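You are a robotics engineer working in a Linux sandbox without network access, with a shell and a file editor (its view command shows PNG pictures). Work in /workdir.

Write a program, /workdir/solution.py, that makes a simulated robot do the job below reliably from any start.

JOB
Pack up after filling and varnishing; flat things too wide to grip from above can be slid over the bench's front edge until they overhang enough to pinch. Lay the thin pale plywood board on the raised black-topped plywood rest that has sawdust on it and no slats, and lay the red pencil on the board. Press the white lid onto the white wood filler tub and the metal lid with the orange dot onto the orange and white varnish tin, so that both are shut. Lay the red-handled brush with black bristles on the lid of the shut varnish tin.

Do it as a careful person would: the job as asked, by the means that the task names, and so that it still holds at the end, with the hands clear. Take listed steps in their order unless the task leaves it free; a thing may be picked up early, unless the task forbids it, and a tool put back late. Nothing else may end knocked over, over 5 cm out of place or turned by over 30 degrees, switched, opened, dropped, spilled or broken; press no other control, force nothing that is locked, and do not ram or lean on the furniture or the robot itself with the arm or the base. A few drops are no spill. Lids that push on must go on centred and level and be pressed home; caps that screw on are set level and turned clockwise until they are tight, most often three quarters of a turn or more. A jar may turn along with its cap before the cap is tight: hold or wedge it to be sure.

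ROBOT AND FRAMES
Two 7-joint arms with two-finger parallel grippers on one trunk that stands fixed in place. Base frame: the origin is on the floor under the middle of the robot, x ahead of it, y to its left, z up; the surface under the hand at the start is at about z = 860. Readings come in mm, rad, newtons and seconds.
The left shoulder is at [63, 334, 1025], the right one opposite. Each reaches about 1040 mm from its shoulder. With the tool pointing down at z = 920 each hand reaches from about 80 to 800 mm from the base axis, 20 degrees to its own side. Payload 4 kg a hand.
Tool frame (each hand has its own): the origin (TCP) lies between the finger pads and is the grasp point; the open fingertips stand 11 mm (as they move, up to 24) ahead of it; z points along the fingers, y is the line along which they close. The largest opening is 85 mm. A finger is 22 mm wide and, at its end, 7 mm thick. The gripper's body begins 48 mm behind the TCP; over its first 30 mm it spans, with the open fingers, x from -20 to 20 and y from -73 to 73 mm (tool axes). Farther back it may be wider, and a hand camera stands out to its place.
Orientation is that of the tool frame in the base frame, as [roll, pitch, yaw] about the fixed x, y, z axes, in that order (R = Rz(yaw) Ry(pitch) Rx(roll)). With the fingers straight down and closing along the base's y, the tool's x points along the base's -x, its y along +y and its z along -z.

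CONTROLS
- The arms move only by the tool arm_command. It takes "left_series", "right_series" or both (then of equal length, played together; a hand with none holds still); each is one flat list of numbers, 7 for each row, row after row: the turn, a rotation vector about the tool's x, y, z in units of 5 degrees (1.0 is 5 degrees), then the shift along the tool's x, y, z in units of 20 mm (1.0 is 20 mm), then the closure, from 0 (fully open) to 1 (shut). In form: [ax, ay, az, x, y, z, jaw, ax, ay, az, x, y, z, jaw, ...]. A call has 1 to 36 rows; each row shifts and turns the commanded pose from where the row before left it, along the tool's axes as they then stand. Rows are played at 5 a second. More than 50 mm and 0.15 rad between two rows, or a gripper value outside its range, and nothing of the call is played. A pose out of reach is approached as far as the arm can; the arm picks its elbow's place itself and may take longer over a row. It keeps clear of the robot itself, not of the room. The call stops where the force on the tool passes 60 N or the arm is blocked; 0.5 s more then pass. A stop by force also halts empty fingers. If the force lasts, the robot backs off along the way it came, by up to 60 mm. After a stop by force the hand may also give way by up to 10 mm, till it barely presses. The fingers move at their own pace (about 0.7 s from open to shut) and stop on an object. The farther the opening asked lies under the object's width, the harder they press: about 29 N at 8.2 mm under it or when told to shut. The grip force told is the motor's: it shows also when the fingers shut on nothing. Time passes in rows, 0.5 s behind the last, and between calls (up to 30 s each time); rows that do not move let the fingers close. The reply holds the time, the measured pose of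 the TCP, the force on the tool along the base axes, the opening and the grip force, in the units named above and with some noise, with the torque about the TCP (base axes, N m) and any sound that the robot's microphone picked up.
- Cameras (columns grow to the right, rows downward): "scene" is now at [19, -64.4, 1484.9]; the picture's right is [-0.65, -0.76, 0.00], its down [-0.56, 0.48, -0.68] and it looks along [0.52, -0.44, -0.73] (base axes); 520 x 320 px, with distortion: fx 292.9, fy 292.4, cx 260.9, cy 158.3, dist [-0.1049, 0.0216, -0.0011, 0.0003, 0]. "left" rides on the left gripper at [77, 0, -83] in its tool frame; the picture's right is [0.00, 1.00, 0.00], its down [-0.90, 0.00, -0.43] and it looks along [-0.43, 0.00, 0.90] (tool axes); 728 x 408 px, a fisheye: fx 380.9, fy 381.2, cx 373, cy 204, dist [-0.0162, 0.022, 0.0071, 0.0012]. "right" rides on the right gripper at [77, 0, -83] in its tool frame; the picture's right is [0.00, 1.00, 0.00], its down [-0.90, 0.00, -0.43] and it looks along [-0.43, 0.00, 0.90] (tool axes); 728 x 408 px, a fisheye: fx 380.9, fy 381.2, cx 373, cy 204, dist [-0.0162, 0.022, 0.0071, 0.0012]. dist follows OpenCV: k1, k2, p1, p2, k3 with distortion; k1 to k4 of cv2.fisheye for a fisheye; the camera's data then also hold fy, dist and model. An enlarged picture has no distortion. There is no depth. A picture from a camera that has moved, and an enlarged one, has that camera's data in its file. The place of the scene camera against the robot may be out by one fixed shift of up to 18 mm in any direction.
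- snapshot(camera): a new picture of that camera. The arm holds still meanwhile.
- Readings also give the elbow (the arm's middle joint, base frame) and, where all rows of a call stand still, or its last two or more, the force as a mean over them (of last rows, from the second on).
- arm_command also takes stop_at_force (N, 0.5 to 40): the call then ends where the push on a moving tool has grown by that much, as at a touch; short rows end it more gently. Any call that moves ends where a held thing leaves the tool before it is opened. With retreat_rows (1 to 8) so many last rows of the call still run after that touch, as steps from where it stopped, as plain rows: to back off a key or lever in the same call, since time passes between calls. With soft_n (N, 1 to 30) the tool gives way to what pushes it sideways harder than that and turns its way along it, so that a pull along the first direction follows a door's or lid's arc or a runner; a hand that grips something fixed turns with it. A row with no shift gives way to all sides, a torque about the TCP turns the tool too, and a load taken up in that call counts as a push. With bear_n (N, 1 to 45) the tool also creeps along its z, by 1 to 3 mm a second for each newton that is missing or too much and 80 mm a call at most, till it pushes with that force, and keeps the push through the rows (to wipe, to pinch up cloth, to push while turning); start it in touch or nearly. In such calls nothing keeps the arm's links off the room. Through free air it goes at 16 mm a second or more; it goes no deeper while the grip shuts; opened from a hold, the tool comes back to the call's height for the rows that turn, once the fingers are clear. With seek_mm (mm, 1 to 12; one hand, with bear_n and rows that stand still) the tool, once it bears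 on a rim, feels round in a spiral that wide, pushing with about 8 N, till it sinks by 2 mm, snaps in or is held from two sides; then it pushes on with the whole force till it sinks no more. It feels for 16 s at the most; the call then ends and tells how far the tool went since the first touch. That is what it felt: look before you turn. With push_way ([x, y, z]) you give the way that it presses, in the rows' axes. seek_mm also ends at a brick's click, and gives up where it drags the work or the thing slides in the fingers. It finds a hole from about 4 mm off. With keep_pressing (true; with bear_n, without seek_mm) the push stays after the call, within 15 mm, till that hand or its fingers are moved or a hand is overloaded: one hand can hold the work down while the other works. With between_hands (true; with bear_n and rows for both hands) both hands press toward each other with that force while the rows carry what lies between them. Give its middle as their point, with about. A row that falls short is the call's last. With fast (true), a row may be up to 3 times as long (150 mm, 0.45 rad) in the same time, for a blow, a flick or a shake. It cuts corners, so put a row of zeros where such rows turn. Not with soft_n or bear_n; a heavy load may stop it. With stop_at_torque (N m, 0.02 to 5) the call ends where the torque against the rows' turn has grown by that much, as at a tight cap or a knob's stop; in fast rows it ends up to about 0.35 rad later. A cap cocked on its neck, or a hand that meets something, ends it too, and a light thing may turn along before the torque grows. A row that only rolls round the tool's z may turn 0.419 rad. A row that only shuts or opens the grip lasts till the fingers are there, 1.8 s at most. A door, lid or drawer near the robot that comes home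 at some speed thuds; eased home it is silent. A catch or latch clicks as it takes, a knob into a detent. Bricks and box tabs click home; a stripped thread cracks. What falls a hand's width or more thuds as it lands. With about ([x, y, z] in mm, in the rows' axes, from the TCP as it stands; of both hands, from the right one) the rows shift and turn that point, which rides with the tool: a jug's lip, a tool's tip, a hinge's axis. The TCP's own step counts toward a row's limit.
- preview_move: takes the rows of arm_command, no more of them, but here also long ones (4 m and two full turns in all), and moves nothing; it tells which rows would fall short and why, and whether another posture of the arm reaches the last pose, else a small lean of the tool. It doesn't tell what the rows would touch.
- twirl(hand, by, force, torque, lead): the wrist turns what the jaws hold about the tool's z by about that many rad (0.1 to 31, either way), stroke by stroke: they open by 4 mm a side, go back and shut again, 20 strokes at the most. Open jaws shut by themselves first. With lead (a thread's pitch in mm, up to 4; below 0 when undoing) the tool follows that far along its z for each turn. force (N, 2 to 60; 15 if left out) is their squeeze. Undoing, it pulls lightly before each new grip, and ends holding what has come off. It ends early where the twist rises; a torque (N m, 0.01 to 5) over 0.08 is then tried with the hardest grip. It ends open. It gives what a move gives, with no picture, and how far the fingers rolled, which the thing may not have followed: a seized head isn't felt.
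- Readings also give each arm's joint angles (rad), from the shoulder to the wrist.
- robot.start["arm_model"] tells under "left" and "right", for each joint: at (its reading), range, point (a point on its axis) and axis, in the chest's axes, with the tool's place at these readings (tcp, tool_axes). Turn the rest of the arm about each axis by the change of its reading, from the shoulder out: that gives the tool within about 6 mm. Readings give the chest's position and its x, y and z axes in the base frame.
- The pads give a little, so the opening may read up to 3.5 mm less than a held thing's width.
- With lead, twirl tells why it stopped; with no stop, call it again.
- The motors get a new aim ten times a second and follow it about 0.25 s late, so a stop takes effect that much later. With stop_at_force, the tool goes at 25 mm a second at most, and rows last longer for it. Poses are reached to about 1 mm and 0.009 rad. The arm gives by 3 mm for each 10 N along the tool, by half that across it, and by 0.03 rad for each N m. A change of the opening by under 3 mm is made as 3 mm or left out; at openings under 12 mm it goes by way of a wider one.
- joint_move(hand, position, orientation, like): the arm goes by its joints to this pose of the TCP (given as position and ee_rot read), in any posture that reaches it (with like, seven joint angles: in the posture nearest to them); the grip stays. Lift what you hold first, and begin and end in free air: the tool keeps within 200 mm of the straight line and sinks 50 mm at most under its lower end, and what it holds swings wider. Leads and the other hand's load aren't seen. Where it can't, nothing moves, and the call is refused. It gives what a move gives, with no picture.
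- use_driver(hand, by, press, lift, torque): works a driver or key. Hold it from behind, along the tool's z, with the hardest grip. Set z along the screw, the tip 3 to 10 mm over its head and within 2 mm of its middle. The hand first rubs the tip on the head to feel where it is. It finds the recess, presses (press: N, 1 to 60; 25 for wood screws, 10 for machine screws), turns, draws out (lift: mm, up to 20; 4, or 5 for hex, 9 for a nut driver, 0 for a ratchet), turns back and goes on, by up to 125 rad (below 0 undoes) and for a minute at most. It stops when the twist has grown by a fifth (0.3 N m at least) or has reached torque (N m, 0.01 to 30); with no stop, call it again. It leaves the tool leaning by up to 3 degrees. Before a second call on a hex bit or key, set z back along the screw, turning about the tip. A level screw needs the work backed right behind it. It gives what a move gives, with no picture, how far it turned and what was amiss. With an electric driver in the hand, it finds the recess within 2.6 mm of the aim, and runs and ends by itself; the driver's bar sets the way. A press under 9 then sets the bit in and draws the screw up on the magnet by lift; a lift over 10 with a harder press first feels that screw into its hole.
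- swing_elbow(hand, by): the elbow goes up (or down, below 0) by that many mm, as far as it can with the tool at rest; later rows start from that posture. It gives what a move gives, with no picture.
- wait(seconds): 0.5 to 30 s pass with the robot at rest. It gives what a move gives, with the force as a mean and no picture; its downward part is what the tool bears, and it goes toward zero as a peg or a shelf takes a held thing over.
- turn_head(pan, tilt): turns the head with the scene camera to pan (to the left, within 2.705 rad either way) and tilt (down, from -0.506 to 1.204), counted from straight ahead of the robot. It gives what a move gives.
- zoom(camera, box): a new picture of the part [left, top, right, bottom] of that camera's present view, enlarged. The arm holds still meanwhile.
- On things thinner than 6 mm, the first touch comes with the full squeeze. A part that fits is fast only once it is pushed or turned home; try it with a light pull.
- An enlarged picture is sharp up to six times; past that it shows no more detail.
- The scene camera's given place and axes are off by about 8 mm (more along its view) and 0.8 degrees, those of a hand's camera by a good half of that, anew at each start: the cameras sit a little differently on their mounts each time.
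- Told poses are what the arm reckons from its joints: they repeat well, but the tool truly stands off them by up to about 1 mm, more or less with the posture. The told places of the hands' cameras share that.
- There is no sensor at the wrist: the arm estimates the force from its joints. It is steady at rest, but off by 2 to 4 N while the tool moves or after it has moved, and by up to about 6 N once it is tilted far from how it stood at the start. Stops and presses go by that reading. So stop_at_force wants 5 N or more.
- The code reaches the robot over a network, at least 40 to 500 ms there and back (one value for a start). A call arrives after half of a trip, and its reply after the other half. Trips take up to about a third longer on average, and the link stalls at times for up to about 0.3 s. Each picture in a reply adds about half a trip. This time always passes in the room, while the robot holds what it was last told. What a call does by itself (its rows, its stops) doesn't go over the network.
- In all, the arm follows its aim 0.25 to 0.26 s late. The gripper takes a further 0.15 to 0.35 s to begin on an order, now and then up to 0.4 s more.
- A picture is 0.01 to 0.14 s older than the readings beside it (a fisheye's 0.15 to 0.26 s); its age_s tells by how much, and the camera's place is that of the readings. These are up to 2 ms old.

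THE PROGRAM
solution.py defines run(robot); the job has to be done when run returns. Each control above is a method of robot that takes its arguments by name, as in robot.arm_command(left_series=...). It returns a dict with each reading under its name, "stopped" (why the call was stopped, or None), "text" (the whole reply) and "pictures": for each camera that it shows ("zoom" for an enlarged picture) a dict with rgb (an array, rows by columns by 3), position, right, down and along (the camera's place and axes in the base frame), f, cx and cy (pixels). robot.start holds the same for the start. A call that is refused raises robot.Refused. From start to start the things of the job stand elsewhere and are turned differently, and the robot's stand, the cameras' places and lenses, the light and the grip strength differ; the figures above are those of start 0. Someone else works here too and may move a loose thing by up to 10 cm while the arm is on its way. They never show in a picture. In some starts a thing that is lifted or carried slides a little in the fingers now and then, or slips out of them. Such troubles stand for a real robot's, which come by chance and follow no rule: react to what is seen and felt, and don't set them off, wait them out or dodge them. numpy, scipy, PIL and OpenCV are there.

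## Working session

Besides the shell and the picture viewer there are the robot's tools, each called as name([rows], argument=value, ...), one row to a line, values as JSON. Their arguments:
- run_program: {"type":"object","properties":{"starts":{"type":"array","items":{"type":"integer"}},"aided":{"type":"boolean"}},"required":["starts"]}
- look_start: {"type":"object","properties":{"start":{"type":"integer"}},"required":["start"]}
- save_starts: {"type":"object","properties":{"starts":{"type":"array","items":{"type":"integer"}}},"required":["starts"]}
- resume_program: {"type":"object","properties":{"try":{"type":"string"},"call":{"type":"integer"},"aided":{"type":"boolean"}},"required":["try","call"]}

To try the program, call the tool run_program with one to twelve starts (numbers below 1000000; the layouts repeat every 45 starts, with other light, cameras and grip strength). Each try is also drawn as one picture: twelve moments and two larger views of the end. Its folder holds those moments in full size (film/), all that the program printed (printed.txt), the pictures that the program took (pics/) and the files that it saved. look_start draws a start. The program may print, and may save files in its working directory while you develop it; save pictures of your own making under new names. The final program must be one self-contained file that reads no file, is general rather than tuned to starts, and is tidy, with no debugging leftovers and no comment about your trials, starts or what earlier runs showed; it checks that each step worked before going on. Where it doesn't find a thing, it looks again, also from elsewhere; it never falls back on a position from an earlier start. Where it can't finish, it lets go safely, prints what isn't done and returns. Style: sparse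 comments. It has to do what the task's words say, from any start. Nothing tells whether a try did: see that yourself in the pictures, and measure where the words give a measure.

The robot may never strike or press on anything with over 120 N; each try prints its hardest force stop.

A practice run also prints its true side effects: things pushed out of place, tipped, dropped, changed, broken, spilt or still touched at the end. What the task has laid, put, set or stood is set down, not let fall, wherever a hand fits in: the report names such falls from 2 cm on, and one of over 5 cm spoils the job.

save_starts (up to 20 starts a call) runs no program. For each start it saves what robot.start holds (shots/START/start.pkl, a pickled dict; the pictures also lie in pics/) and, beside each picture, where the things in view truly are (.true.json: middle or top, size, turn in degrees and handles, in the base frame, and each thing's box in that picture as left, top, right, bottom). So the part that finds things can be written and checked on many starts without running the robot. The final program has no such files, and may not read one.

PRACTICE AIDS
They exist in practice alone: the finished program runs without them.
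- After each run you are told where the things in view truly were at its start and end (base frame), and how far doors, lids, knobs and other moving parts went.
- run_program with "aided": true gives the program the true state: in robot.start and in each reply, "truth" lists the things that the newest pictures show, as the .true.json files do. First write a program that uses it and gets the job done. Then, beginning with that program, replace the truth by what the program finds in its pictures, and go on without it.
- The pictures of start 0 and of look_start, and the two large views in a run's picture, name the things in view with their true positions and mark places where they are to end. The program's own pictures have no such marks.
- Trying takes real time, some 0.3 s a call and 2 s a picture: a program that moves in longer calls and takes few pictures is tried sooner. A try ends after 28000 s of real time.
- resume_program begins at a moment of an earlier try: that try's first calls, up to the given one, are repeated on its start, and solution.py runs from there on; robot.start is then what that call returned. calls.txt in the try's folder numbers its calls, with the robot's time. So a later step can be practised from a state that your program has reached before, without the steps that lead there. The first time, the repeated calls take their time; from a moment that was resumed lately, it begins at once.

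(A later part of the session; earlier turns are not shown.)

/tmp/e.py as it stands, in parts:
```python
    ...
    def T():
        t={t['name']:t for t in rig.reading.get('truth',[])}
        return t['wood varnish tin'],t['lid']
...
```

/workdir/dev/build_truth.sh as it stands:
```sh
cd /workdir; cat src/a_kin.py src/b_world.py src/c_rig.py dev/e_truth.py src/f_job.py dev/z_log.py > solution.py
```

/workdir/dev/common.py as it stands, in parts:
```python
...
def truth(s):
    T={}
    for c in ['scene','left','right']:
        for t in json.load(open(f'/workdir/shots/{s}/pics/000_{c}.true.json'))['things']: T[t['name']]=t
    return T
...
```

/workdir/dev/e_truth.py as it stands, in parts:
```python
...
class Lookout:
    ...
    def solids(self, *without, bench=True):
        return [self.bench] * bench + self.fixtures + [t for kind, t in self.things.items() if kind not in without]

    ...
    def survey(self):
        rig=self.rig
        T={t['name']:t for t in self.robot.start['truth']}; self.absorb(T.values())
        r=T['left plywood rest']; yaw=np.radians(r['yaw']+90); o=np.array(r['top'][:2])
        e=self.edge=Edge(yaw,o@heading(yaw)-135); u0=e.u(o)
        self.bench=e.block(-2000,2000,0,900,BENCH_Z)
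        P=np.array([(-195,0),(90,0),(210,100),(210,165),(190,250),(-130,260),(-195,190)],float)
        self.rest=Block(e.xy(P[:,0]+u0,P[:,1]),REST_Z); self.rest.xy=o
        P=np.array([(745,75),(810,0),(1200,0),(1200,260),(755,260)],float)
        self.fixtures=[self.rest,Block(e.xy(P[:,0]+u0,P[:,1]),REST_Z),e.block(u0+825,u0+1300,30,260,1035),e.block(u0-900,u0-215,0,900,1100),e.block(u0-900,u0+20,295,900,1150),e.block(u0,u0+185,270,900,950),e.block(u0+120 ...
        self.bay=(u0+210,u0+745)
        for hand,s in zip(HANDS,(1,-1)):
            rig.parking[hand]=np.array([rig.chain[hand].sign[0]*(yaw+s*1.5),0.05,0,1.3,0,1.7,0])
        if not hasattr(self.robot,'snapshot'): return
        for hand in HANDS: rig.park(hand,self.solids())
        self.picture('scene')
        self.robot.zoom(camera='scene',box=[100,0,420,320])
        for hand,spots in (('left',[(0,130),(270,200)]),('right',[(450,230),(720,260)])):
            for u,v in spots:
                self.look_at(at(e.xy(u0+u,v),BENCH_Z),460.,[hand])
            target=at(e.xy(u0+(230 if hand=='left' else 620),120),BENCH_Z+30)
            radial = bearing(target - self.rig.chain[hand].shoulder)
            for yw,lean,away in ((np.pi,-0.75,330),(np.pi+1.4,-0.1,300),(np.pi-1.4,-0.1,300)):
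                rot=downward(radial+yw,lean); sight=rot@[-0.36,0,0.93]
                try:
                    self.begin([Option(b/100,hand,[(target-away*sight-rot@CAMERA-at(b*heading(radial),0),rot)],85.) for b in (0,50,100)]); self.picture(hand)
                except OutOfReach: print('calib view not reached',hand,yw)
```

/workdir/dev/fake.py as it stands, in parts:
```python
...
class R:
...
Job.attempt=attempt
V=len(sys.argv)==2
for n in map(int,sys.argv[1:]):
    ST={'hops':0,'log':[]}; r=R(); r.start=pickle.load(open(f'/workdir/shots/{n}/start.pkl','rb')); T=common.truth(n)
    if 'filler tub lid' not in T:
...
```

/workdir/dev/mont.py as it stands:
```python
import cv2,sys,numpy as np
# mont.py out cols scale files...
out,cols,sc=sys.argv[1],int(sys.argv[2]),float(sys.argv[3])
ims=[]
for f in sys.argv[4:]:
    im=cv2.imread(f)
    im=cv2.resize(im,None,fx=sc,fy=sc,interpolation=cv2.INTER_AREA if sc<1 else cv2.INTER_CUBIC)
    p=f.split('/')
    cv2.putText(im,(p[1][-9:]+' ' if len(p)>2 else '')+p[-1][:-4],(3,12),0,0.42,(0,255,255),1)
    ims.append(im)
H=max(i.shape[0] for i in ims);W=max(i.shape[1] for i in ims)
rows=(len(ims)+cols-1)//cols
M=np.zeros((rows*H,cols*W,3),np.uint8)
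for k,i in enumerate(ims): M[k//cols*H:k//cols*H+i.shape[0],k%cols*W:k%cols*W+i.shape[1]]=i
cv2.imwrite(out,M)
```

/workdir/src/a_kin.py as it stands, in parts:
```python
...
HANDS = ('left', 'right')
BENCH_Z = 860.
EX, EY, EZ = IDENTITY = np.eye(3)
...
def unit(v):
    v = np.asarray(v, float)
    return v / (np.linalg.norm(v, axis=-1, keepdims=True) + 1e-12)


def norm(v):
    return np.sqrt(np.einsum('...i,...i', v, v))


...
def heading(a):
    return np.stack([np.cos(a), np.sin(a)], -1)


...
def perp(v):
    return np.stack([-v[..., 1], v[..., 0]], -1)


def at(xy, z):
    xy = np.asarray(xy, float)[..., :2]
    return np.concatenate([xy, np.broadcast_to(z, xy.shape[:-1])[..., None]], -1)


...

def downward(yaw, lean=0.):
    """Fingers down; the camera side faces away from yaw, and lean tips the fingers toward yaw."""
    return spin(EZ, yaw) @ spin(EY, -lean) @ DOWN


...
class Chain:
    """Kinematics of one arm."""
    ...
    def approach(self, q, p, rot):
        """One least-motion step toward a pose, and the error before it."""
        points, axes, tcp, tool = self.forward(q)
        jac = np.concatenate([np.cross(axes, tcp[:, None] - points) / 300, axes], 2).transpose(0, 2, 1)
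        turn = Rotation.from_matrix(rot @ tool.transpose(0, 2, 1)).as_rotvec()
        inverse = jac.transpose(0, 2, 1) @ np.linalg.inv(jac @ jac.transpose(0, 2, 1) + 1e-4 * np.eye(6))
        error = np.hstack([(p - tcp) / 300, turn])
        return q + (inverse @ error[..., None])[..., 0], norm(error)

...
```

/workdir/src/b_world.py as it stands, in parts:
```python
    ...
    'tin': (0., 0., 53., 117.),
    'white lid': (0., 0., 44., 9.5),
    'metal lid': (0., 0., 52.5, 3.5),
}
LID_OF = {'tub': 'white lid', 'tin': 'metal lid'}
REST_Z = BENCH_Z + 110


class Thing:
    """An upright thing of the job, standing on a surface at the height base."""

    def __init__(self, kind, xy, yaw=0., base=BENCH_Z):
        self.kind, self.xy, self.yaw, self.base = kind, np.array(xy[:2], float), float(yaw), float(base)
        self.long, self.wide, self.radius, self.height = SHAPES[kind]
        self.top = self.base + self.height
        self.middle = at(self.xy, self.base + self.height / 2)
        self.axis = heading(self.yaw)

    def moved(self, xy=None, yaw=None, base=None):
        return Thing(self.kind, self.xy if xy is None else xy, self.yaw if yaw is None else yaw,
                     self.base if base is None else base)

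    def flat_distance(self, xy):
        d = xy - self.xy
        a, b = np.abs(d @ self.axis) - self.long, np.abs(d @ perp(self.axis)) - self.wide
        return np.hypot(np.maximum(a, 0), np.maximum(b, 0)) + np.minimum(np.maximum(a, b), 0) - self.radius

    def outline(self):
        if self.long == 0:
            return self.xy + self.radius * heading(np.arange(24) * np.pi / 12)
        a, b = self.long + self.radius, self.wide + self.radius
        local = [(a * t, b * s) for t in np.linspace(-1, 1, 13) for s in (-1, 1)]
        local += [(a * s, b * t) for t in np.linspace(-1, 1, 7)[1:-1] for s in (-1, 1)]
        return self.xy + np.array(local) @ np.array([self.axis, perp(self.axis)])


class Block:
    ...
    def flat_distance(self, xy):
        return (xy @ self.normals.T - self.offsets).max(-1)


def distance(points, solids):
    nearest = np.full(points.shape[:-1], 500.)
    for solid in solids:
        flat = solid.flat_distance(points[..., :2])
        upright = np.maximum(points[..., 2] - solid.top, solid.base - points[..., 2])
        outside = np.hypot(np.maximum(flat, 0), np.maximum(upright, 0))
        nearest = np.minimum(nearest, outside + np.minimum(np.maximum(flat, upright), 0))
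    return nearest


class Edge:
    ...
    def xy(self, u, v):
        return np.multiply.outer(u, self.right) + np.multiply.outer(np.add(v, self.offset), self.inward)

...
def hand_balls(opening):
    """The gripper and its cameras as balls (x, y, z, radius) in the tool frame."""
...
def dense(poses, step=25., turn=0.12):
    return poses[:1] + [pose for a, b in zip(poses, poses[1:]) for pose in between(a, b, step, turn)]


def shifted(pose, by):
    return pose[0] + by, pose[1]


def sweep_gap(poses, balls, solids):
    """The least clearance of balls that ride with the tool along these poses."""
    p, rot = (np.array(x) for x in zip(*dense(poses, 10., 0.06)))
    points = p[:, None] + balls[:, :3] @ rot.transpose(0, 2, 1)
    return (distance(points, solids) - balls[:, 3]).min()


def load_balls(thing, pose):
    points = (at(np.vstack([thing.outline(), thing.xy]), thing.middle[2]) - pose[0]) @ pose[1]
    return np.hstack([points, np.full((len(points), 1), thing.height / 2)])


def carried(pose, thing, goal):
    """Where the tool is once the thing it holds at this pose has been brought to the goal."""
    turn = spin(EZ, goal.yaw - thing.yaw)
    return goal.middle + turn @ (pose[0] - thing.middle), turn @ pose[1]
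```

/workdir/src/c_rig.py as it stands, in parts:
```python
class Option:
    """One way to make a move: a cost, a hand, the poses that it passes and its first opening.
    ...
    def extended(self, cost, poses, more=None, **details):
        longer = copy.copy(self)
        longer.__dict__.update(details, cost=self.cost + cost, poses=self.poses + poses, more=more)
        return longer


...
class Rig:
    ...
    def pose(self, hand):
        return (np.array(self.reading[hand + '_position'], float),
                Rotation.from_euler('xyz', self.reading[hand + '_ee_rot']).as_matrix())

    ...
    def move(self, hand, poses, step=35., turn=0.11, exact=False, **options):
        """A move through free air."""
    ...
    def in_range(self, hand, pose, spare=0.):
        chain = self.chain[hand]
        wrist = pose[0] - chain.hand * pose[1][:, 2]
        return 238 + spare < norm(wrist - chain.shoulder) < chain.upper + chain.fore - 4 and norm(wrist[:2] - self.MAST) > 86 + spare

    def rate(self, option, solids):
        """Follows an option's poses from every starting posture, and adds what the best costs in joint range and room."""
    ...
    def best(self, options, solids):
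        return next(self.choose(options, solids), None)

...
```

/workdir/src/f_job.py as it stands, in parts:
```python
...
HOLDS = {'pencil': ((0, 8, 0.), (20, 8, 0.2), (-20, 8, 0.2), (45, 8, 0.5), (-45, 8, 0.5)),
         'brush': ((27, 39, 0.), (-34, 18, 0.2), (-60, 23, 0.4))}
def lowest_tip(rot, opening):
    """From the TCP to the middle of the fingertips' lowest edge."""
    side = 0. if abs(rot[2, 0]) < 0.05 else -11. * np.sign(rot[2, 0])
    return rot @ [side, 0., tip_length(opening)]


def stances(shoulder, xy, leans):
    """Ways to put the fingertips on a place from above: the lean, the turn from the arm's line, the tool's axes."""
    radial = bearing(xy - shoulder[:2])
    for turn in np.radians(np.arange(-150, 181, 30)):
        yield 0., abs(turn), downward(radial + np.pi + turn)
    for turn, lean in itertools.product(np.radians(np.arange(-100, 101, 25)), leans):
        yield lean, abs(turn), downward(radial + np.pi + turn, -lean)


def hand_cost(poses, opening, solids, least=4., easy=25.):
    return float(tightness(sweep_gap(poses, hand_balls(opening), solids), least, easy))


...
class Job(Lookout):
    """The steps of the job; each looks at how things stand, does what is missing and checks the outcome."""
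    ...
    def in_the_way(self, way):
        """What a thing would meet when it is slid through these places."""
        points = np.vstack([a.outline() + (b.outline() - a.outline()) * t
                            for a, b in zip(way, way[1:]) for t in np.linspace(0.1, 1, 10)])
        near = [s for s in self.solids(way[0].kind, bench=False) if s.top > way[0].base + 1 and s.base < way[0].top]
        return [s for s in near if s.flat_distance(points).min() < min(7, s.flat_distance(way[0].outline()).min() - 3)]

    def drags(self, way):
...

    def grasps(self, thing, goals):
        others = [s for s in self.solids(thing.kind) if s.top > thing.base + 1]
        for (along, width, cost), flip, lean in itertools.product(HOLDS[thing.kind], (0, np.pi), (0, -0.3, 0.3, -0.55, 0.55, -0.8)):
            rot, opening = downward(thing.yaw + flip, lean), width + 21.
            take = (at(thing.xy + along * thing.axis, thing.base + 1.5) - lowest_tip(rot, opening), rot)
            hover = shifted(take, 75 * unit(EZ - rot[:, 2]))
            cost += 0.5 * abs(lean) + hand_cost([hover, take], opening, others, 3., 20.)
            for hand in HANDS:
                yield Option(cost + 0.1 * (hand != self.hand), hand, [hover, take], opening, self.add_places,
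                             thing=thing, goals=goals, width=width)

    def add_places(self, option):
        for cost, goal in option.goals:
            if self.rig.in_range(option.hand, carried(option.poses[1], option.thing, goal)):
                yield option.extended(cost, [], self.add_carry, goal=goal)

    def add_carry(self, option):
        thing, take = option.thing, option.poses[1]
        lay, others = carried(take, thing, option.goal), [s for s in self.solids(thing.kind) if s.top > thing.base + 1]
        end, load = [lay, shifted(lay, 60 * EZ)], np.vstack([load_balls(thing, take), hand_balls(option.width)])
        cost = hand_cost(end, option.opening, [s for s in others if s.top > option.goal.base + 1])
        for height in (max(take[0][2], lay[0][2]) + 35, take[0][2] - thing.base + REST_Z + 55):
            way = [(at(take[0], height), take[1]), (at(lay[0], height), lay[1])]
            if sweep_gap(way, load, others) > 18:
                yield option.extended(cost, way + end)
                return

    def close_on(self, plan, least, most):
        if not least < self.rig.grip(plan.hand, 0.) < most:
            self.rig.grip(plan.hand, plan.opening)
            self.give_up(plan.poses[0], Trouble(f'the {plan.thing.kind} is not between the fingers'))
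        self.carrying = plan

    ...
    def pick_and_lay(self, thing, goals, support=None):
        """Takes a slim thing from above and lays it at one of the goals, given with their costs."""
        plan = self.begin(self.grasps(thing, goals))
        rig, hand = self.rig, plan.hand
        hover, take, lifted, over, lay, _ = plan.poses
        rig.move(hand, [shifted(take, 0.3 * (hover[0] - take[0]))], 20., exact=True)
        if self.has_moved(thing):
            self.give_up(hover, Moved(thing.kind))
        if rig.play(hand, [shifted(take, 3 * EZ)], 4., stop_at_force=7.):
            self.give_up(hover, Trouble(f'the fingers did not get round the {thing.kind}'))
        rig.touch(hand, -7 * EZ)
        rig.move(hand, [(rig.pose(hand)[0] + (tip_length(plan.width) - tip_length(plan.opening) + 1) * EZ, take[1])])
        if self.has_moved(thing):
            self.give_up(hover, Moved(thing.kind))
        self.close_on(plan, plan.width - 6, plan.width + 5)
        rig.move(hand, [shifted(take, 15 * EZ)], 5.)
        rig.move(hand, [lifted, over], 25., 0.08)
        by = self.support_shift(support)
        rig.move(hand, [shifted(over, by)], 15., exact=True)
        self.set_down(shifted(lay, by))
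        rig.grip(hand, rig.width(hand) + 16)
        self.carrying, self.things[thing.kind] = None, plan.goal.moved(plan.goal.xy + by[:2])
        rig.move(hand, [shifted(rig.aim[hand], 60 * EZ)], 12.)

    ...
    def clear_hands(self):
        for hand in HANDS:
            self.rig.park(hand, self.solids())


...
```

```bash
cd /workdir && python - <<'E'
p='/workdir/src/a_kin.py'; s=open(p).read()
s=s.replace('''def downward(''','''def turn_of(rot):
    """The rotation vector of a turn by less than half a circle."""
    sine = (rot[..., [2, 0, 1], [1, 2, 0]] - rot[..., [1, 2, 0], [2, 0, 1]]) / 2
    return unit(sine) * np.arctan2(norm(sine), (np.einsum('...ii', rot) - 1) / 2)[..., None]


def downward(''')
s=s.replace("turn = Rotation.from_matrix(rot @ tool.transpose(0, 2, 1)).as_rotvec()","turn = turn_of(rot @ tool.transpose(0, 2, 1))")
s=s.replace("return v / (np.linalg.norm(v, axis=-1, keepdims=True) + 1e-12)","return v / (norm(v)[..., None] + 1e-12)")
open(p,'w').write(s)
p='/workdir/src/b_world.py'; s=open(p).read()
s=s.replace('''        local = [(a * t, b * s) for t in np.linspace(-1, 1, 13) for s in (-1, 1)]
        local += [(a * s, b * t) for t in np.linspace(-1, 1, 7)[1:-1] for s in (-1, 1)]
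        return self.xy + np.array(local) @ np.array([self.axis, perp(self.axis)])
''','''        return self.xy + SQUARE * [a, b] @ self.axes
''')
s=s.replace("        self.axis = heading(self.yaw)\n","        self.axis, self.across = self.axes = heading(self.yaw + np.array([0, np.pi / 2]))\n")
s=s.replace("np.abs(d @ perp(self.axis))","np.abs(d @ self.across)")
s=s.replace("REST_Z = BENCH_Z + 110\n","REST_Z = BENCH_Z + 110\nSQUARE = np.array([(a / 6, b / 3) for a in range(-6, 7) for b in range(-3, 4) if abs(a) == 6 or abs(b) == 3])\n")
s=s.replace('''        return (xy @ self.normals.T - self.offsets).max(-1)
''','''        return (self.normals @ xy.reshape(-1, 2).T - self.offsets[:, None]).max(0).reshape(xy.shape[:-1])
''')
s=s.replace('''    nearest = np.full(points.shape[:-1], 500.)
    for solid in solids:
        flat = solid.flat_distance(points[..., :2])
        upright = np.maximum(points[..., 2] - solid.top, solid.base - points[..., 2])
        outside = np.hypot(np.maximum(flat, 0), np.maximum(upright, 0))
        nearest = np.minimum(nearest, outside + np.minimum(np.maximum(flat, upright), 0))
    return nearest
''','''    nearest, xy, z = np.full(points.shape[:-1], 120.), points[..., :2].copy(), points[..., 2]
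    for solid in solids:
        flat = solid.flat_distance(xy)
        if flat.min() < 120:
            nearest = np.minimum(nearest, beyond(flat, np.maximum(z - solid.top, solid.base - z)))
    return nearest
''')
s=s.replace('''        a, b = np.abs(d @ self.axis) - self.long, np.abs(d @ self.across) - self.wide
        return np.hypot(np.maximum(a, 0), np.maximum(b, 0)) + np.minimum(np.maximum(a, b), 0) - self.radius
''','''        if self.long == 0:
            return norm(d) - self.radius
        return beyond(np.abs(d @ self.axis) - self.long, np.abs(d @ self.across) - self.wide) - self.radius
''')
s=s.replace('''class Thing:''','''def beyond(a, b):
    """The distance from a corner's inside, given the distances beyond its two sides."""
    return np.sqrt(np.maximum(a, 0) ** 2 + np.maximum(b, 0) ** 2) + np.minimum(np.maximum(a, b), 0)


class Thing:''')
s=s.replace("def distance(points, solids):\n",'def distance(points, solids):\n    """How far each point is from the nearest solid, up to 120 mm."""\n')
open(p,'w').write(s)
E
cat > dev/x.py <<'E'
import sys
src=open('/workdir/dev/fake.py').read()
head=src[:src.index('V=len(sys.argv)')]
exec(head); V=True
n=int(sys.argv[1]); ST={'hops':0,'log':[]}; r=R(); r.start=pickle.load(open(f'/workdir/shots/{n}/start.pkl','rb')); T=common.truth(n); r.start['truth']=list(T.values())
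j=Job(r); j.survey(); j.clear_hands()
th=j.things
th['metal lid']=Thing('metal lid',th['tin'].xy,0,th['tin'].top); th['white lid']=Thing('white lid',th['tub'].xy,0,th['tub'].top-7)
th['board']=Thing('board',j.rest.xy,0,970); th['pencil']=Thing('pencil',j.rest.xy,0,979)
lid=th['metal lid']; brush=th['brush']
goals=[(0.05 * abs(turn), brush.moved(lid.xy - 6 * heading(brush.yaw + turn), brush.yaw + turn, lid.top)) for turn in np.radians(np.arange(-170, 171, 20))]
for o in j.grasps(brush,goals):
    if o.hand!='right': continue
    z=o.poses[0][1][:,2]; line=f"w{o.width} z{z} cost {o.cost:.2f}"
    if np.isfinite(o.cost):
        ok=j.rig.rate(o,j.solids()); line+=f' rated {ok}'
        if ok:
            a=list(j.add_places(o)); b=[y for x in a for y in j.add_carry(x)]; c=[x for x in b if np.isfinite(x.cost)]; 
            rng=[[j.rig.in_range('right',p) for p in x.poses[2:]] for x in c]
            d=[x for x in c if j.rig.rate(x,j.solids())]
            line+=f' places {len(a)} carry {len(b)} {len(c)} range {np.sum(rng,0)} ok {len(d)}'
        print(line)
E
python dev/x.py 40; python dev/x.py 23
```

```text
w39 z[ 0.  0. -1.] cost 0.61 rated True places 0 carry 0 0 range 0.0 ok 0
w39 z[ 0.2 -0.3 -1. ] cost 0.32 rated True places 0 carry 0 0 range 0.0 ok 0
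w39 z[ 0.3 -0.4 -0.9] cost 0.28 rated True places 2 carry 0 0 range 0.0 ok 0
w39 z[ 0.  0. -1.] cost 0.61 rated True places 0 carry 0 0 range 0.0 ok 0
w39 z[ 0.2 -0.3 -1. ] cost 0.32 rated True places 0 carry 0 0 range 0.0 ok 0
w39 z[ 0.3 -0.4 -0.9] cost 0.28 rated True places 2 carry 0 0 range 0.0 ok 0
w39 z[ 0.4 -0.6 -0.7] cost 0.40 rated True places 5 carry 0 0 range 0.0 ok 0
w18 z[ 0.  0. -1.] cost 0.20 rated True places 0 carry 0 0 range 0.0 ok 0
w18 z[-0.2  0.3 -1. ] cost 0.35 rated False
w18 z[ 0.2 -0.3 -1. ] cost 0.35 rated True places 0 carry 0 0 range 0.0 ok 0
w18 z[-0.3  0.4 -0.9] cost 0.48 rated False
w18 z[ 0.3 -0.4 -0.9] cost 0.48 rated True places 4 carry 0 0 range 0.0 ok 0
w18 z[ 0.  0. -1.] cost 0.20 rated True places 0 carry 0 0 range 0.0 ok 0
w18 z[ 0.2 -0.3 -1. ] cost 0.35 rated True places 0 carry 0 0 range 0.0 ok 0
w18 z[-0.2  0.3 -1. ] cost 0.35 rated False
w18 z[ 0.3 -0.4 -0.9] cost 0.48 rated True places 4 carry 0 0 range 0.0 ok 0
w18 z[-0.3  0.4 -0.9] cost 0.48 rated False
w18 z[ 0.4 -0.6 -0.7] cost 0.60 rated True places 6 carry 0 0 range 0.0 ok 0
w23 z[ 0.  0. -1.] cost 0.40 rated True places 0 carry 0 0 range 0.0 ok 0
w23 z[-0.2  0.3 -1. ] cost 0.55 rated True places 0 carry 0 0 range 0.0 ok 0
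w23 z[ 0.2 -0.3 -1. ] cost 0.55 rated True places 2 carry 0 0 range 0.0 ok 0
w23 z[-0.3  0.4 -0.9] cost 0.68 rated False
w23 z[ 0.3 -0.4 -0.9] cost 0.68 rated True places 5 carry 0 0 range 0.0 ok 0
w23 z[-0.4  0.6 -0.7] cost 0.88 rated False
w23 z[ 0.  0. -1.] cost 0.40 rated True places 0 carry 0 0 range 0.0 ok 0
w23 z[ 0.2 -0.3 -1. ] cost 0.55 rated True places 2 carry 0 0 range 0.0 ok 0
w23 z[-0.2  0.3 -1. ] cost 0.55 rated True places 0 carry 0 0 range 0.0 ok 0
w23 z[ 0.3 -0.4 -0.9] cost 0.68 rated True places 5 carry 0 0 range 0.0 ok 0
w23 z[-0.3  0.4 -0.9] cost 0.68 rated False
w23 z[ 0.4 -0.6 -0.7] cost 0.80 rated True places 6 carry 0 0 range 0.0 ok 0
```

```bash
cd /workdir && sed -i 's/e.block(-2000,2000,530,900,1050)/e.block(-2000,2000,530,900,940)/' dev/e_truth.py && (timeout 560 python dev/fake.py 40 23 15 16 18 20 26 27 > /tmp/f1.txt 2>&1 & timeout 560 python dev/fake.py 28 29 31 32 41 42 43 44 > /tmp/f2.txt 2>&1; wait; cat /tmp/f1.txt /tmp/f2.txt)
```

```text
40 16s h65 reac:r0.7/-10e1 pick:l0.6/46w8 reac:l0.4/0e1 reac:r0.8/-40e2 pick:r0.5/46w39
23 22s h71 reac:r0.6/0e1 pick:l0.9/46w8 reac:l0.5/10e1 reac:l0.4/-10e1 pres:r1.2/72 PICK_! PICK_! drag:r1.0/17 pick:r0.5/32w39
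15 25s h98 reac:r1.4/-30e-2 pick:l0.2/17w8 reac:r1.1/-30e1 reac:r1.0/-50e1 PICK_! PICK_! drag:r1.0/17 pick:r0.2/0w39
Not done: lay the brush on the tin (there is no way to move the brush).
16 17s h59 reac:r0.6/0e1 pick:l0.3/17w8 reac:l0.5/10e1 reac:l0.4/-10e1 PICK_! PICK_!
18 17s h76 reac:l0.7/30e1 pick:r0.7/46w8 reac:r0.6/-20e1 reac:l0.6/-20e1 pres:r1.1/72 pick:r0.5/32w39
20 20s h66 reac:r1.0/-10e1 pick:l0.4/32w8 reac:l0.4/0e1 reac:r2.0/-40e2 pick:r0.3/32w39
26 11s h83 reac:r0.8/-10e1 pick:l0.3/17w8 reac:l0.6/0e1 reac:l0.6/-20e1 pick:r0.3/17w39
27 21s h102 reac:r1.0/-20e-2 pick:l1.0/32w8 reac:r1.1/-30e1 reac:l1.6/-50e1 pick:r0.5/17w39
28 19s h99 reac:r1.0/-20e-2 pick:l0.3/17w8 reac:r1.1/-30e1 reac:r1.2/-50e1 pick:r0.3/17w39
29 21s h95 reac:r1.2/-20e-2 pick:l0.2/0w8 reac:r1.0/-30e1 reac:r1.0/-50e1 pick:r0.1/0w39
31 24s h86 reac:r1.3/-20e-2 pick:r0.4/32w8 reac:r1.0/-40e1 reac:l1.3/-40e1 pres:r1.1/29 pick:r0.3/17w39
32 12s h87 reac:r0.9/-10e1 pick:l0.4/32w8 reac:l0.6/0e1 reac:l0.6/-20e1 pick:r0.4/17w39
41 26s h88 reac:r1.3/-20e-2 pick:r0.5/32w8 reac:r0.9/-40e1 reac:l1.3/-50e1 pick:r0.4/17w39
42 18s h109 reac:r1.0/-20e-2 pick:r0.5/32w8 reac:r1.0/-30e1 reac:l1.0/-50e1 pick:r0.6/0w39
43 21s h102 reac:r1.2/-20e-2 pick:l0.3/17w8 reac:r1.0/-30e1 reac:r1.0/-50e1 pick:r0.3/17w39
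44 31s h84 reac:r0.6/0e1 pick:r0.2/17w8 reac:l0.8/-40e5 reac:r3.0/-50e3 cent:r1.2 pick:r0.2/0w39
```

```bash
cd /workdir && python dev/x.py 16; python - <<'E'
import sys,pickle; sys.path.insert(0,'dev')
exec(open('src/a_kin.py').read())
st=pickle.load(open('shots/16/start.pkl','rb')); c=Chain(st,'right'); print(c.shoulder,c.upper,c.fore,c.hand,c.low,c.high)
E
python dev/mont.py /tmp/m.png 2 1.4 shots/16/pics/000_scene.png shots/16/pics/000_right.png
```

```text
w39 z[ 0.  0. -1.] cost 0.00 rated False
w39 z[-0.1 -0.3 -1. ] cost 0.15 rated False
w39 z[ 0.1  0.3 -1. ] cost 0.21 rated False
w39 z[-0.2 -0.5 -0.9] cost 0.28 rated False
w39 z[-0.3 -0.7 -0.7] cost 0.40 rated False
w39 z[ 0.  0. -1.] cost 0.00 rated False
w39 z[ 0.1  0.3 -1. ] cost 0.15 rated False
w39 z[-0.1 -0.3 -1. ] cost 0.15 rated False
w39 z[ 0.2  0.5 -0.9] cost 0.38 rated True places 10 carry 1 1 range [0 1 1 0] ok 0
w39 z[-0.2 -0.5 -0.9] cost 0.28 rated False
w18 z[ 0.  0. -1.] cost 0.73 rated False
w18 z[-0.1 -0.3 -1. ] cost 0.35 rated False
w18 z[-0.2 -0.5 -0.9] cost 0.48 rated False
w18 z[-0.3 -0.7 -0.7] cost 0.60 rated False
w18 z[ 0.  0. -1.] cost 0.25 rated False
w18 z[ 0.1  0.3 -1. ] cost 1.23 rated False
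w18 z[-0.1 -0.3 -1. ] cost 0.35 rated False
w18 z[-0.2 -0.5 -0.9] cost 0.48 rated False
w23 z[-0.1 -0.3 -1. ] cost 0.73 rated False
w23 z[-0.2 -0.5 -0.9] cost 0.68 rated False
w23 z[-0.3 -0.7 -0.7] cost 0.80 rated False
w23 z[ 0.  0. -1.] cost 1.18 rated False
w23 z[-0.1 -0.3 -1. ] cost 0.73 rated False
w23 z[-0.2 -0.5 -0.9] cost 0.68 rated False
[  59.834 -330.212 1024.8  ] 420.7729995829161 314.37859232875485 309.50095322137236 [-3.05433 -2.19911 -3.05433  0.03491 -3.05433 -2.04204 -3.05433] [3.05433 2.19911 3.05433 2.53073 3.05433 2.04204 3.05433]
```

View /tmp/m.png

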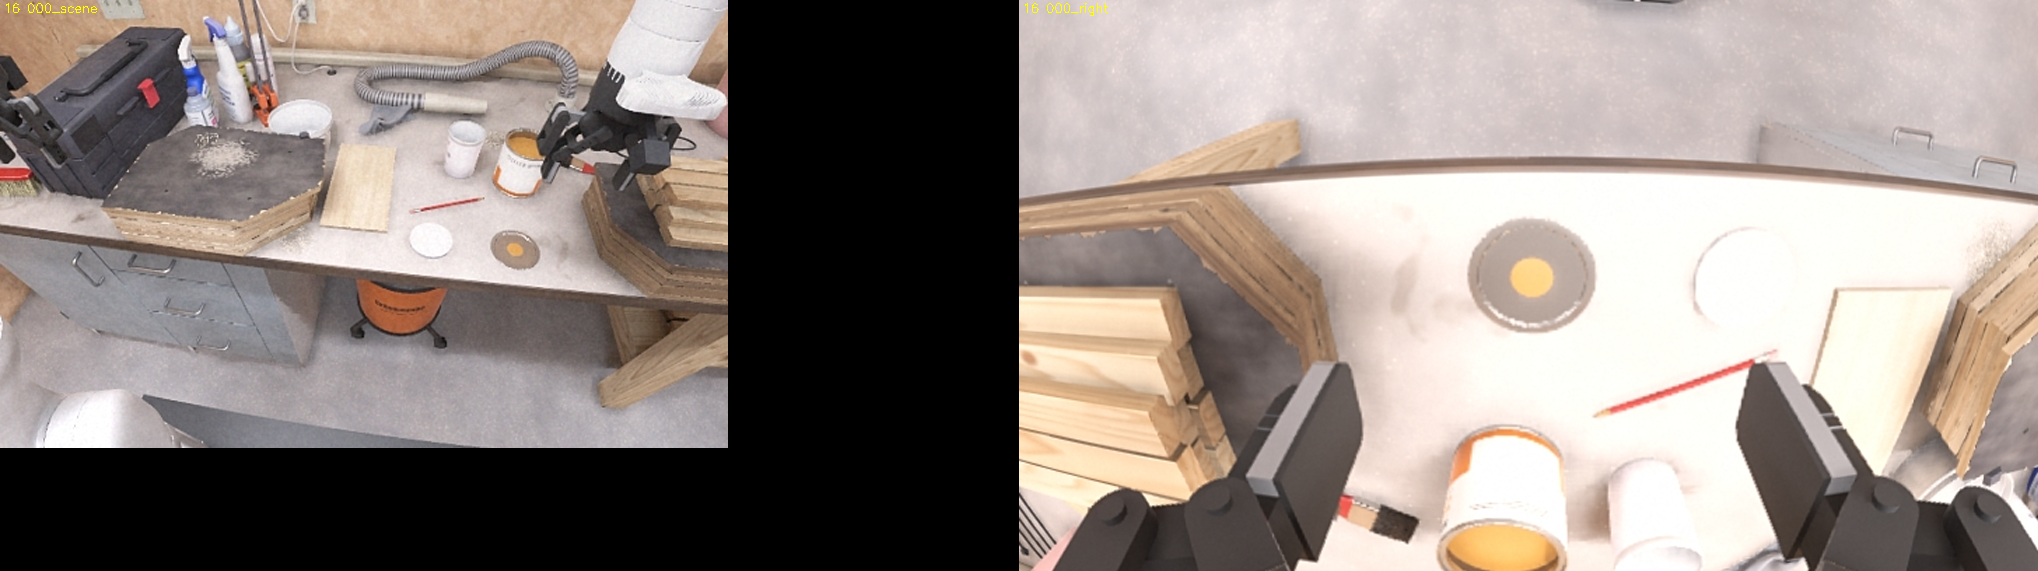

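```bash
cd /workdir && python - <<'E'
p='/workdir/src/f_job.py'; s=open(p).read()
a=s.index("    def grasps(self"); b=s.index("    def close_on(")
s=s[:a]+'''    def grasps(self, thing, goals):
        """Options to take a slim thing from above; fingers that come askew turn it straight as they close."""
        others = [s for s in self.solids(thing.kind) if s.top > thing.base + 1]
        for (along, width, cost), skew, flip, lean in itertools.product(HOLDS[thing.kind], (0, 0.3, -0.3), (0, np.pi),
                                                                        (0, -0.3, 0.3, -0.55, 0.55, -0.8)):
            spot, yaw, opening = thing.xy + along * thing.axis, thing.yaw + skew, width + 21 + 25 * abs(skew)
            rot = downward(yaw + flip, lean)
            take = (at(spot, thing.base + 1.5) - lowest_tip(rot, opening), rot)
            for hand in HANDS:
                yield Option(cost + 0.5 * abs(lean) + 2 * abs(skew) + 0.1 * (hand != self.hand), hand, [drawn_back(take, 75), take], opening,
                             self.add_places, thing=thing.moved(spot - along * heading(yaw), yaw), goals=goals, width=width, near=others)

    def add_places(self, option):
        room = hand_cost(option.poses, option.opening, option.near, 3., 20.)
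        for cost, goal in option.goals:
            if self.rig.in_range(option.hand, carried(option.poses[1], option.thing, goal)):
                yield option.extended(room + cost, [], self.add_carry, goal=goal)

    def add_carry(self, option):
        thing, take, rig = option.thing, option.poses[1], self.rig
        lay, load = carried(take, thing, option.goal), np.vstack([load_balls(thing, take), hand_balls(option.width)])
        end, inward = [lay, drawn_back(lay, 60)], unit((rig.chain[option.hand].shoulder - take[0])[:2])
        cost = hand_cost(end, option.opening, [s for s in option.near if s.top > option.goal.base + 1])
        heights = (max(take[0][2], lay[0][2]) + 35, take[0][2] - thing.base + REST_Z + 55)
        for back, height in itertools.product((0, 40, 80), heights):
            way = [(at(take[0][:2] + back * inward, height), take[1]), (at(lay[0], height), lay[1])]
            if rig.in_range(option.hand, way[0], 8.) and sweep_gap(way, load, option.near) > 18:
                if back == 0 or sweep_gap([shifted(take, 15 * EZ), way[0]], load, option.near) > 8:
                    yield option.extended(cost + back / 400, way + end)
                    return

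'''+s[b:]
s=s.replace('''def stances(''','''def drawn_back(pose, by):
    return shifted(pose, by * unit(EZ - pose[1][:, 2]))


def stances(''')
s=s.replace("rig.move(hand, [shifted(rig.aim[hand], 60 * EZ)], 12.)","rig.move(hand, [drawn_back(rig.aim[hand], 60)], 12.)")
open(p,'w').write(s)
p='/workdir/src/c_rig.py'; s=open(p).read()
s=s.replace("< chain.upper + chain.fore - 4 and","< chain.upper + chain.fore - 4 - spare / 2 and")
open(p,'w').write(s)
E
(timeout 560 python dev/fake.py 16 22 34 42 9 11 39 36 37 25 38 > /tmp/f1.txt 2>&1 & timeout 560 python dev/fake.py 0 5 4 10 24 7 8 30 19 17 35 > /tmp/f2.txt 2>&1; wait; cat /tmp/f1.txt /tmp/f2.txt)
```

```text
Not done: lay the brush on the tin (there is no way to move the brush).
16 18s h59 reac:r0.6/0e1 pick:l0.3/17w8 reac:l0.5/10e1 reac:l0.4/-10e1 PICK_! PICK_!
22 66s h97 reac:r1.5/-10e-2 pick:l0.3/0w8 reac:l1.5/40e1 reac:r1.4/-50e1 PICK_! PICK_! drag:r1.6/46 pick:r0.3/17w39
34 20s h85 reac:r1.0/-10e1 pick:l0.6/32w8 reac:l0.6/0e1 reac:l1.3/-30e1 cent:l0.8 pres:r1.2/29 pick:r1.1/32w23
42 20s h116 reac:r1.0/-20e-2 pick:l0.4/0w8 reac:r1.1/-30e1 reac:l1.0/-50e1 pick:r0.6/0w39
9 16s h82 reac:r0.7/0e1 pick:l1.1/32w8 reac:l0.5/10e1 reac:l0.6/-10e1 pres:r1.1/72 pick:r0.5/46w39
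11 22s h108 reac:r1.0/-20e-2 pick:l0.6/17w8 reac:r1.1/-30e1 reac:l2.3/-20e1 cent:l1.0 pick:r1.9/17w23
39 22s h73 reac:r0.7/-10e1 pick:l0.9/46w8 reac:l0.4/0e1 reac:r1.2/50e2 pick:r1.0/46w23
36 27s h90 reac:r1.0/0e1 pick:l0.6/32w8 reac:l0.7/10e1 reac:l0.6/-10e1 PICK_! PICK_! drag:l0.9/17 pick:r0.4/17w39
37 15s h81 pick:r0.6/0w8 reac:r0.8/-10e1 pick:l0.3/17w8 reac:l0.6/0e1 reac:l0.6/-20e1 pick:r1.2/32w18
25 24s h100 reac:r1.2/-20e-2 pick:l0.6/32w8 reac:r1.2/-30e1 reac:r2.2/-50e1 cent:r1.2 pick:r0.3/0w39
38 13s h74 reac:r0.7/-10e1 pick:l0.4/32w8 reac:l0.4/-10e1 reac:l0.6/-30e2 pick:r0.4/17w18
0 28s h68 reac:r0.6/-10e1 pick:r0.2/0w8 reac:l0.6/-20e1 reac:r1.7/-20e1 pick:r0.1/0w39
5 34s h80 reac:r0.8/50e4 pick:l0.5/17w8 reac:l0.5/10e1 reac:l0.4/10e1 PICK_! PICK_! drag:l1.2/46 pick:l0.3/17w39
4 17s h76 reac:r0.8/-10e1 pick:l0.7/0w8 reac:l0.5/0e1 reac:l1.0/-20e1 pick:r0.3/17w39
10 13s h78 reac:r0.8/0e1 pick:l0.6/0w8 reac:l0.6/10e1 reac:l0.6/-10e1 pick:r0.3/17w39
24 25s h97 reac:r1.2/-20e-2 pick:l0.1/0w8 reac:r0.9/-30e1 reac:r1.0/-50e1 pick:r0.1/0w39
7 19s h119 reac:r1.0/-20e-2 pick:l0.4/17w8 reac:r1.1/-30e1 reac:l0.9/-30e1 pick:r0.8/17w23
8 25s h69 reac:r1.0/-10e1 pick:l0.2/17w8 reac:l0.5/0e1 reac:r2.7/-20e1 cent:r1.4 pick:r0.8/32w39
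30 18s h90 reac:r1.3/-20e-2 pick:r0.7/32w8 reac:r1.0/-40e1 reac:l1.1/-30e1 pick:r0.4/17w18
19 20s h77 reac:r0.7/-10e1 pick:l0.5/17w8 reac:l0.4/0e1 reac:l0.6/-20e1 PICK_! PICK_! drag:r1.4/32 pick:r0.2/17w39
17 35s h69 reac:r0.5/0e1 pick:l0.9/46w8 reac:l0.5/10e1 reac:r2.3/-40e2 cent:r1.0 PICK_! PICK_! pick:r0.4/32w39
35 22s h113 reac:r1.0/-20e-2 pick:l0.2/0w8 reac:r1.1/-30e1 reac:l2.4/-20e1 pres:r1.2/72 pick:r0.2/17w39
```

```bash
cd /workdir && sed -i 's/^        print(line)/            print(line)/' dev/x.py && cat >> dev/x.py <<'E'
print('drags')
for d in ([-40,0],[-60,60],[0,80]):
    way=[brush,brush.moved(brush.xy+d)]
    p=j.rig.best(j.drags(way),j.solids()); print(d,len(j.in_the_way(way)),p and (p.cost,p.hand,p.poses[0][1][:,2]))
    p=j.rig.best(j.grasps(way[1],goals),j.solids('brush')); print('   grasp',p and (p.cost,p.hand,p.poses[0][1][:,2]))
E
python dev/x.py 16
```

```text
w39 z[ 0.2  0.5 -0.9] cost 0.28 rated True places 10 carry 0 0 range 0.0 ok 0
w39 z[ 0.2  0.5 -0.9] cost 0.28 rated True places 10 carry 0 0 range 0.0 ok 0
w39 z[ 0.2  0.2 -1. ] cost 0.75 rated True places 10 carry 0 0 range 0.0 ok 0
w39 z[ 0.2  0.2 -1. ] cost 0.75 rated True places 10 carry 0 0 range 0.0 ok 0
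w18 z[ 0.2  0.2 -1. ] cost 0.95 rated True places 10 carry 0 0 range 0.0 ok 0
w18 z[ 0.2  0.2 -1. ] cost 0.95 rated True places 10 carry 0 0 range 0.0 ok 0
drags
[-40, 0] 2 (np.float64(1.4941084226789187), 'right', array([ 0.3, -0.1, -1. ]))
   grasp None
[-60, 60] 3 None
   grasp None
[0, 80] 0 (np.float64(1.455436393084149), 'right', array([ 0.2,  0.2, -1. ]))
   grasp None
```

```bash
cd /workdir && python - <<'E'
p='/workdir/src/f_job.py'; s=open(p).read()
a=s.index("    def add_carry(self"); b=s.index("    def close_on(")
s=s[:a]+'''    def add_carry(self, option):
        """Lifts straight up or, at the end of the arm's reach, already a share of the way toward the goal."""
        thing, take = option.thing, option.poses[1]
        lay, load = carried(take, thing, option.goal), np.vstack([load_balls(thing, take), hand_balls(option.width)])
        end, across = [lay, drawn_back(lay, 60)], dense([take, lay])
        cost = hand_cost(end, option.opening, [s for s in option.near if s.top > option.goal.base + 1])
        heights = (max(take[0][2], lay[0][2]) + 35, take[0][2] - thing.base + REST_Z + 55)
        for share, height in itertools.product((0, 0.2, 0.4), heights):
            way = [(at(p, height), rot) for p, rot in (across[int(share * len(across))], lay)]
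            if self.rig.in_range(option.hand, way[0], 12.) and sweep_gap(way, load, option.near) > 18:
                if share == 0 or sweep_gap([shifted(take, 15 * EZ), way[0]], load, option.near) > 8:
                    yield option.extended(cost + share / 2, way + end)
                    return

'''+s[b:]
open(p,'w').write(s)
E
python dev/x.py 16; timeout 500 python dev/fake.py 16 22 19
```

```text
w39 z[ 0.2  0.5 -0.9] cost 0.28 rated True places 10 carry 0 0 range 0.0 ok 0
w39 z[ 0.2  0.5 -0.9] cost 0.28 rated True places 10 carry 0 0 range 0.0 ok 0
w39 z[ 0.2  0.2 -1. ] cost 0.75 rated True places 10 carry 0 0 range 0.0 ok 0
w39 z[ 0.2  0.2 -1. ] cost 0.75 rated True places 10 carry 0 0 range 0.0 ok 0
w18 z[ 0.2  0.2 -1. ] cost 0.95 rated True places 10 carry 0 0 range 0.0 ok 0
w18 z[ 0.2  0.2 -1. ] cost 0.95 rated True places 10 carry 0 0 range 0.0 ok 0
drags
[-40, 0] 2 (np.float64(1.4941084226789187), 'right', array([ 0.3, -0.1, -1. ]))
   grasp None
[-60, 60] 3 None
   grasp None
[0, 80] 0 (np.float64(1.455436393084149), 'right', array([ 0.2,  0.2, -1. ]))
   grasp (np.float64(0.9817033333690491), 'right', array([ 0.2,  0.5, -0.9]))
16 17s h63 reac:r0.6/0e1 pick:l0.3/17w8 reac:l0.5/10e1 reac:l0.4/-10e1 PICK_! pick:r2.6/32w39 pick:r0.3/32w39
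22 64s h97 reac:r1.5/-10e-2 pick:l0.3/0w8 reac:l1.5/40e1 reac:r1.4/-50e1 PICK_! PICK_! drag:r1.6/46 pick:r0.3/17w39
19 20s h77 reac:r0.7/-10e1 pick:l0.5/17w8 reac:l0.4/0e1 reac:l0.6/-20e1 PICK_! PICK_! drag:r1.4/32 pick:r0.2/17w39
```

```bash
cd /workdir && sh dev/build_truth.sh && python -c "import ast;ast.parse(open('solution.py').read())"
```

```text
(no output)
```

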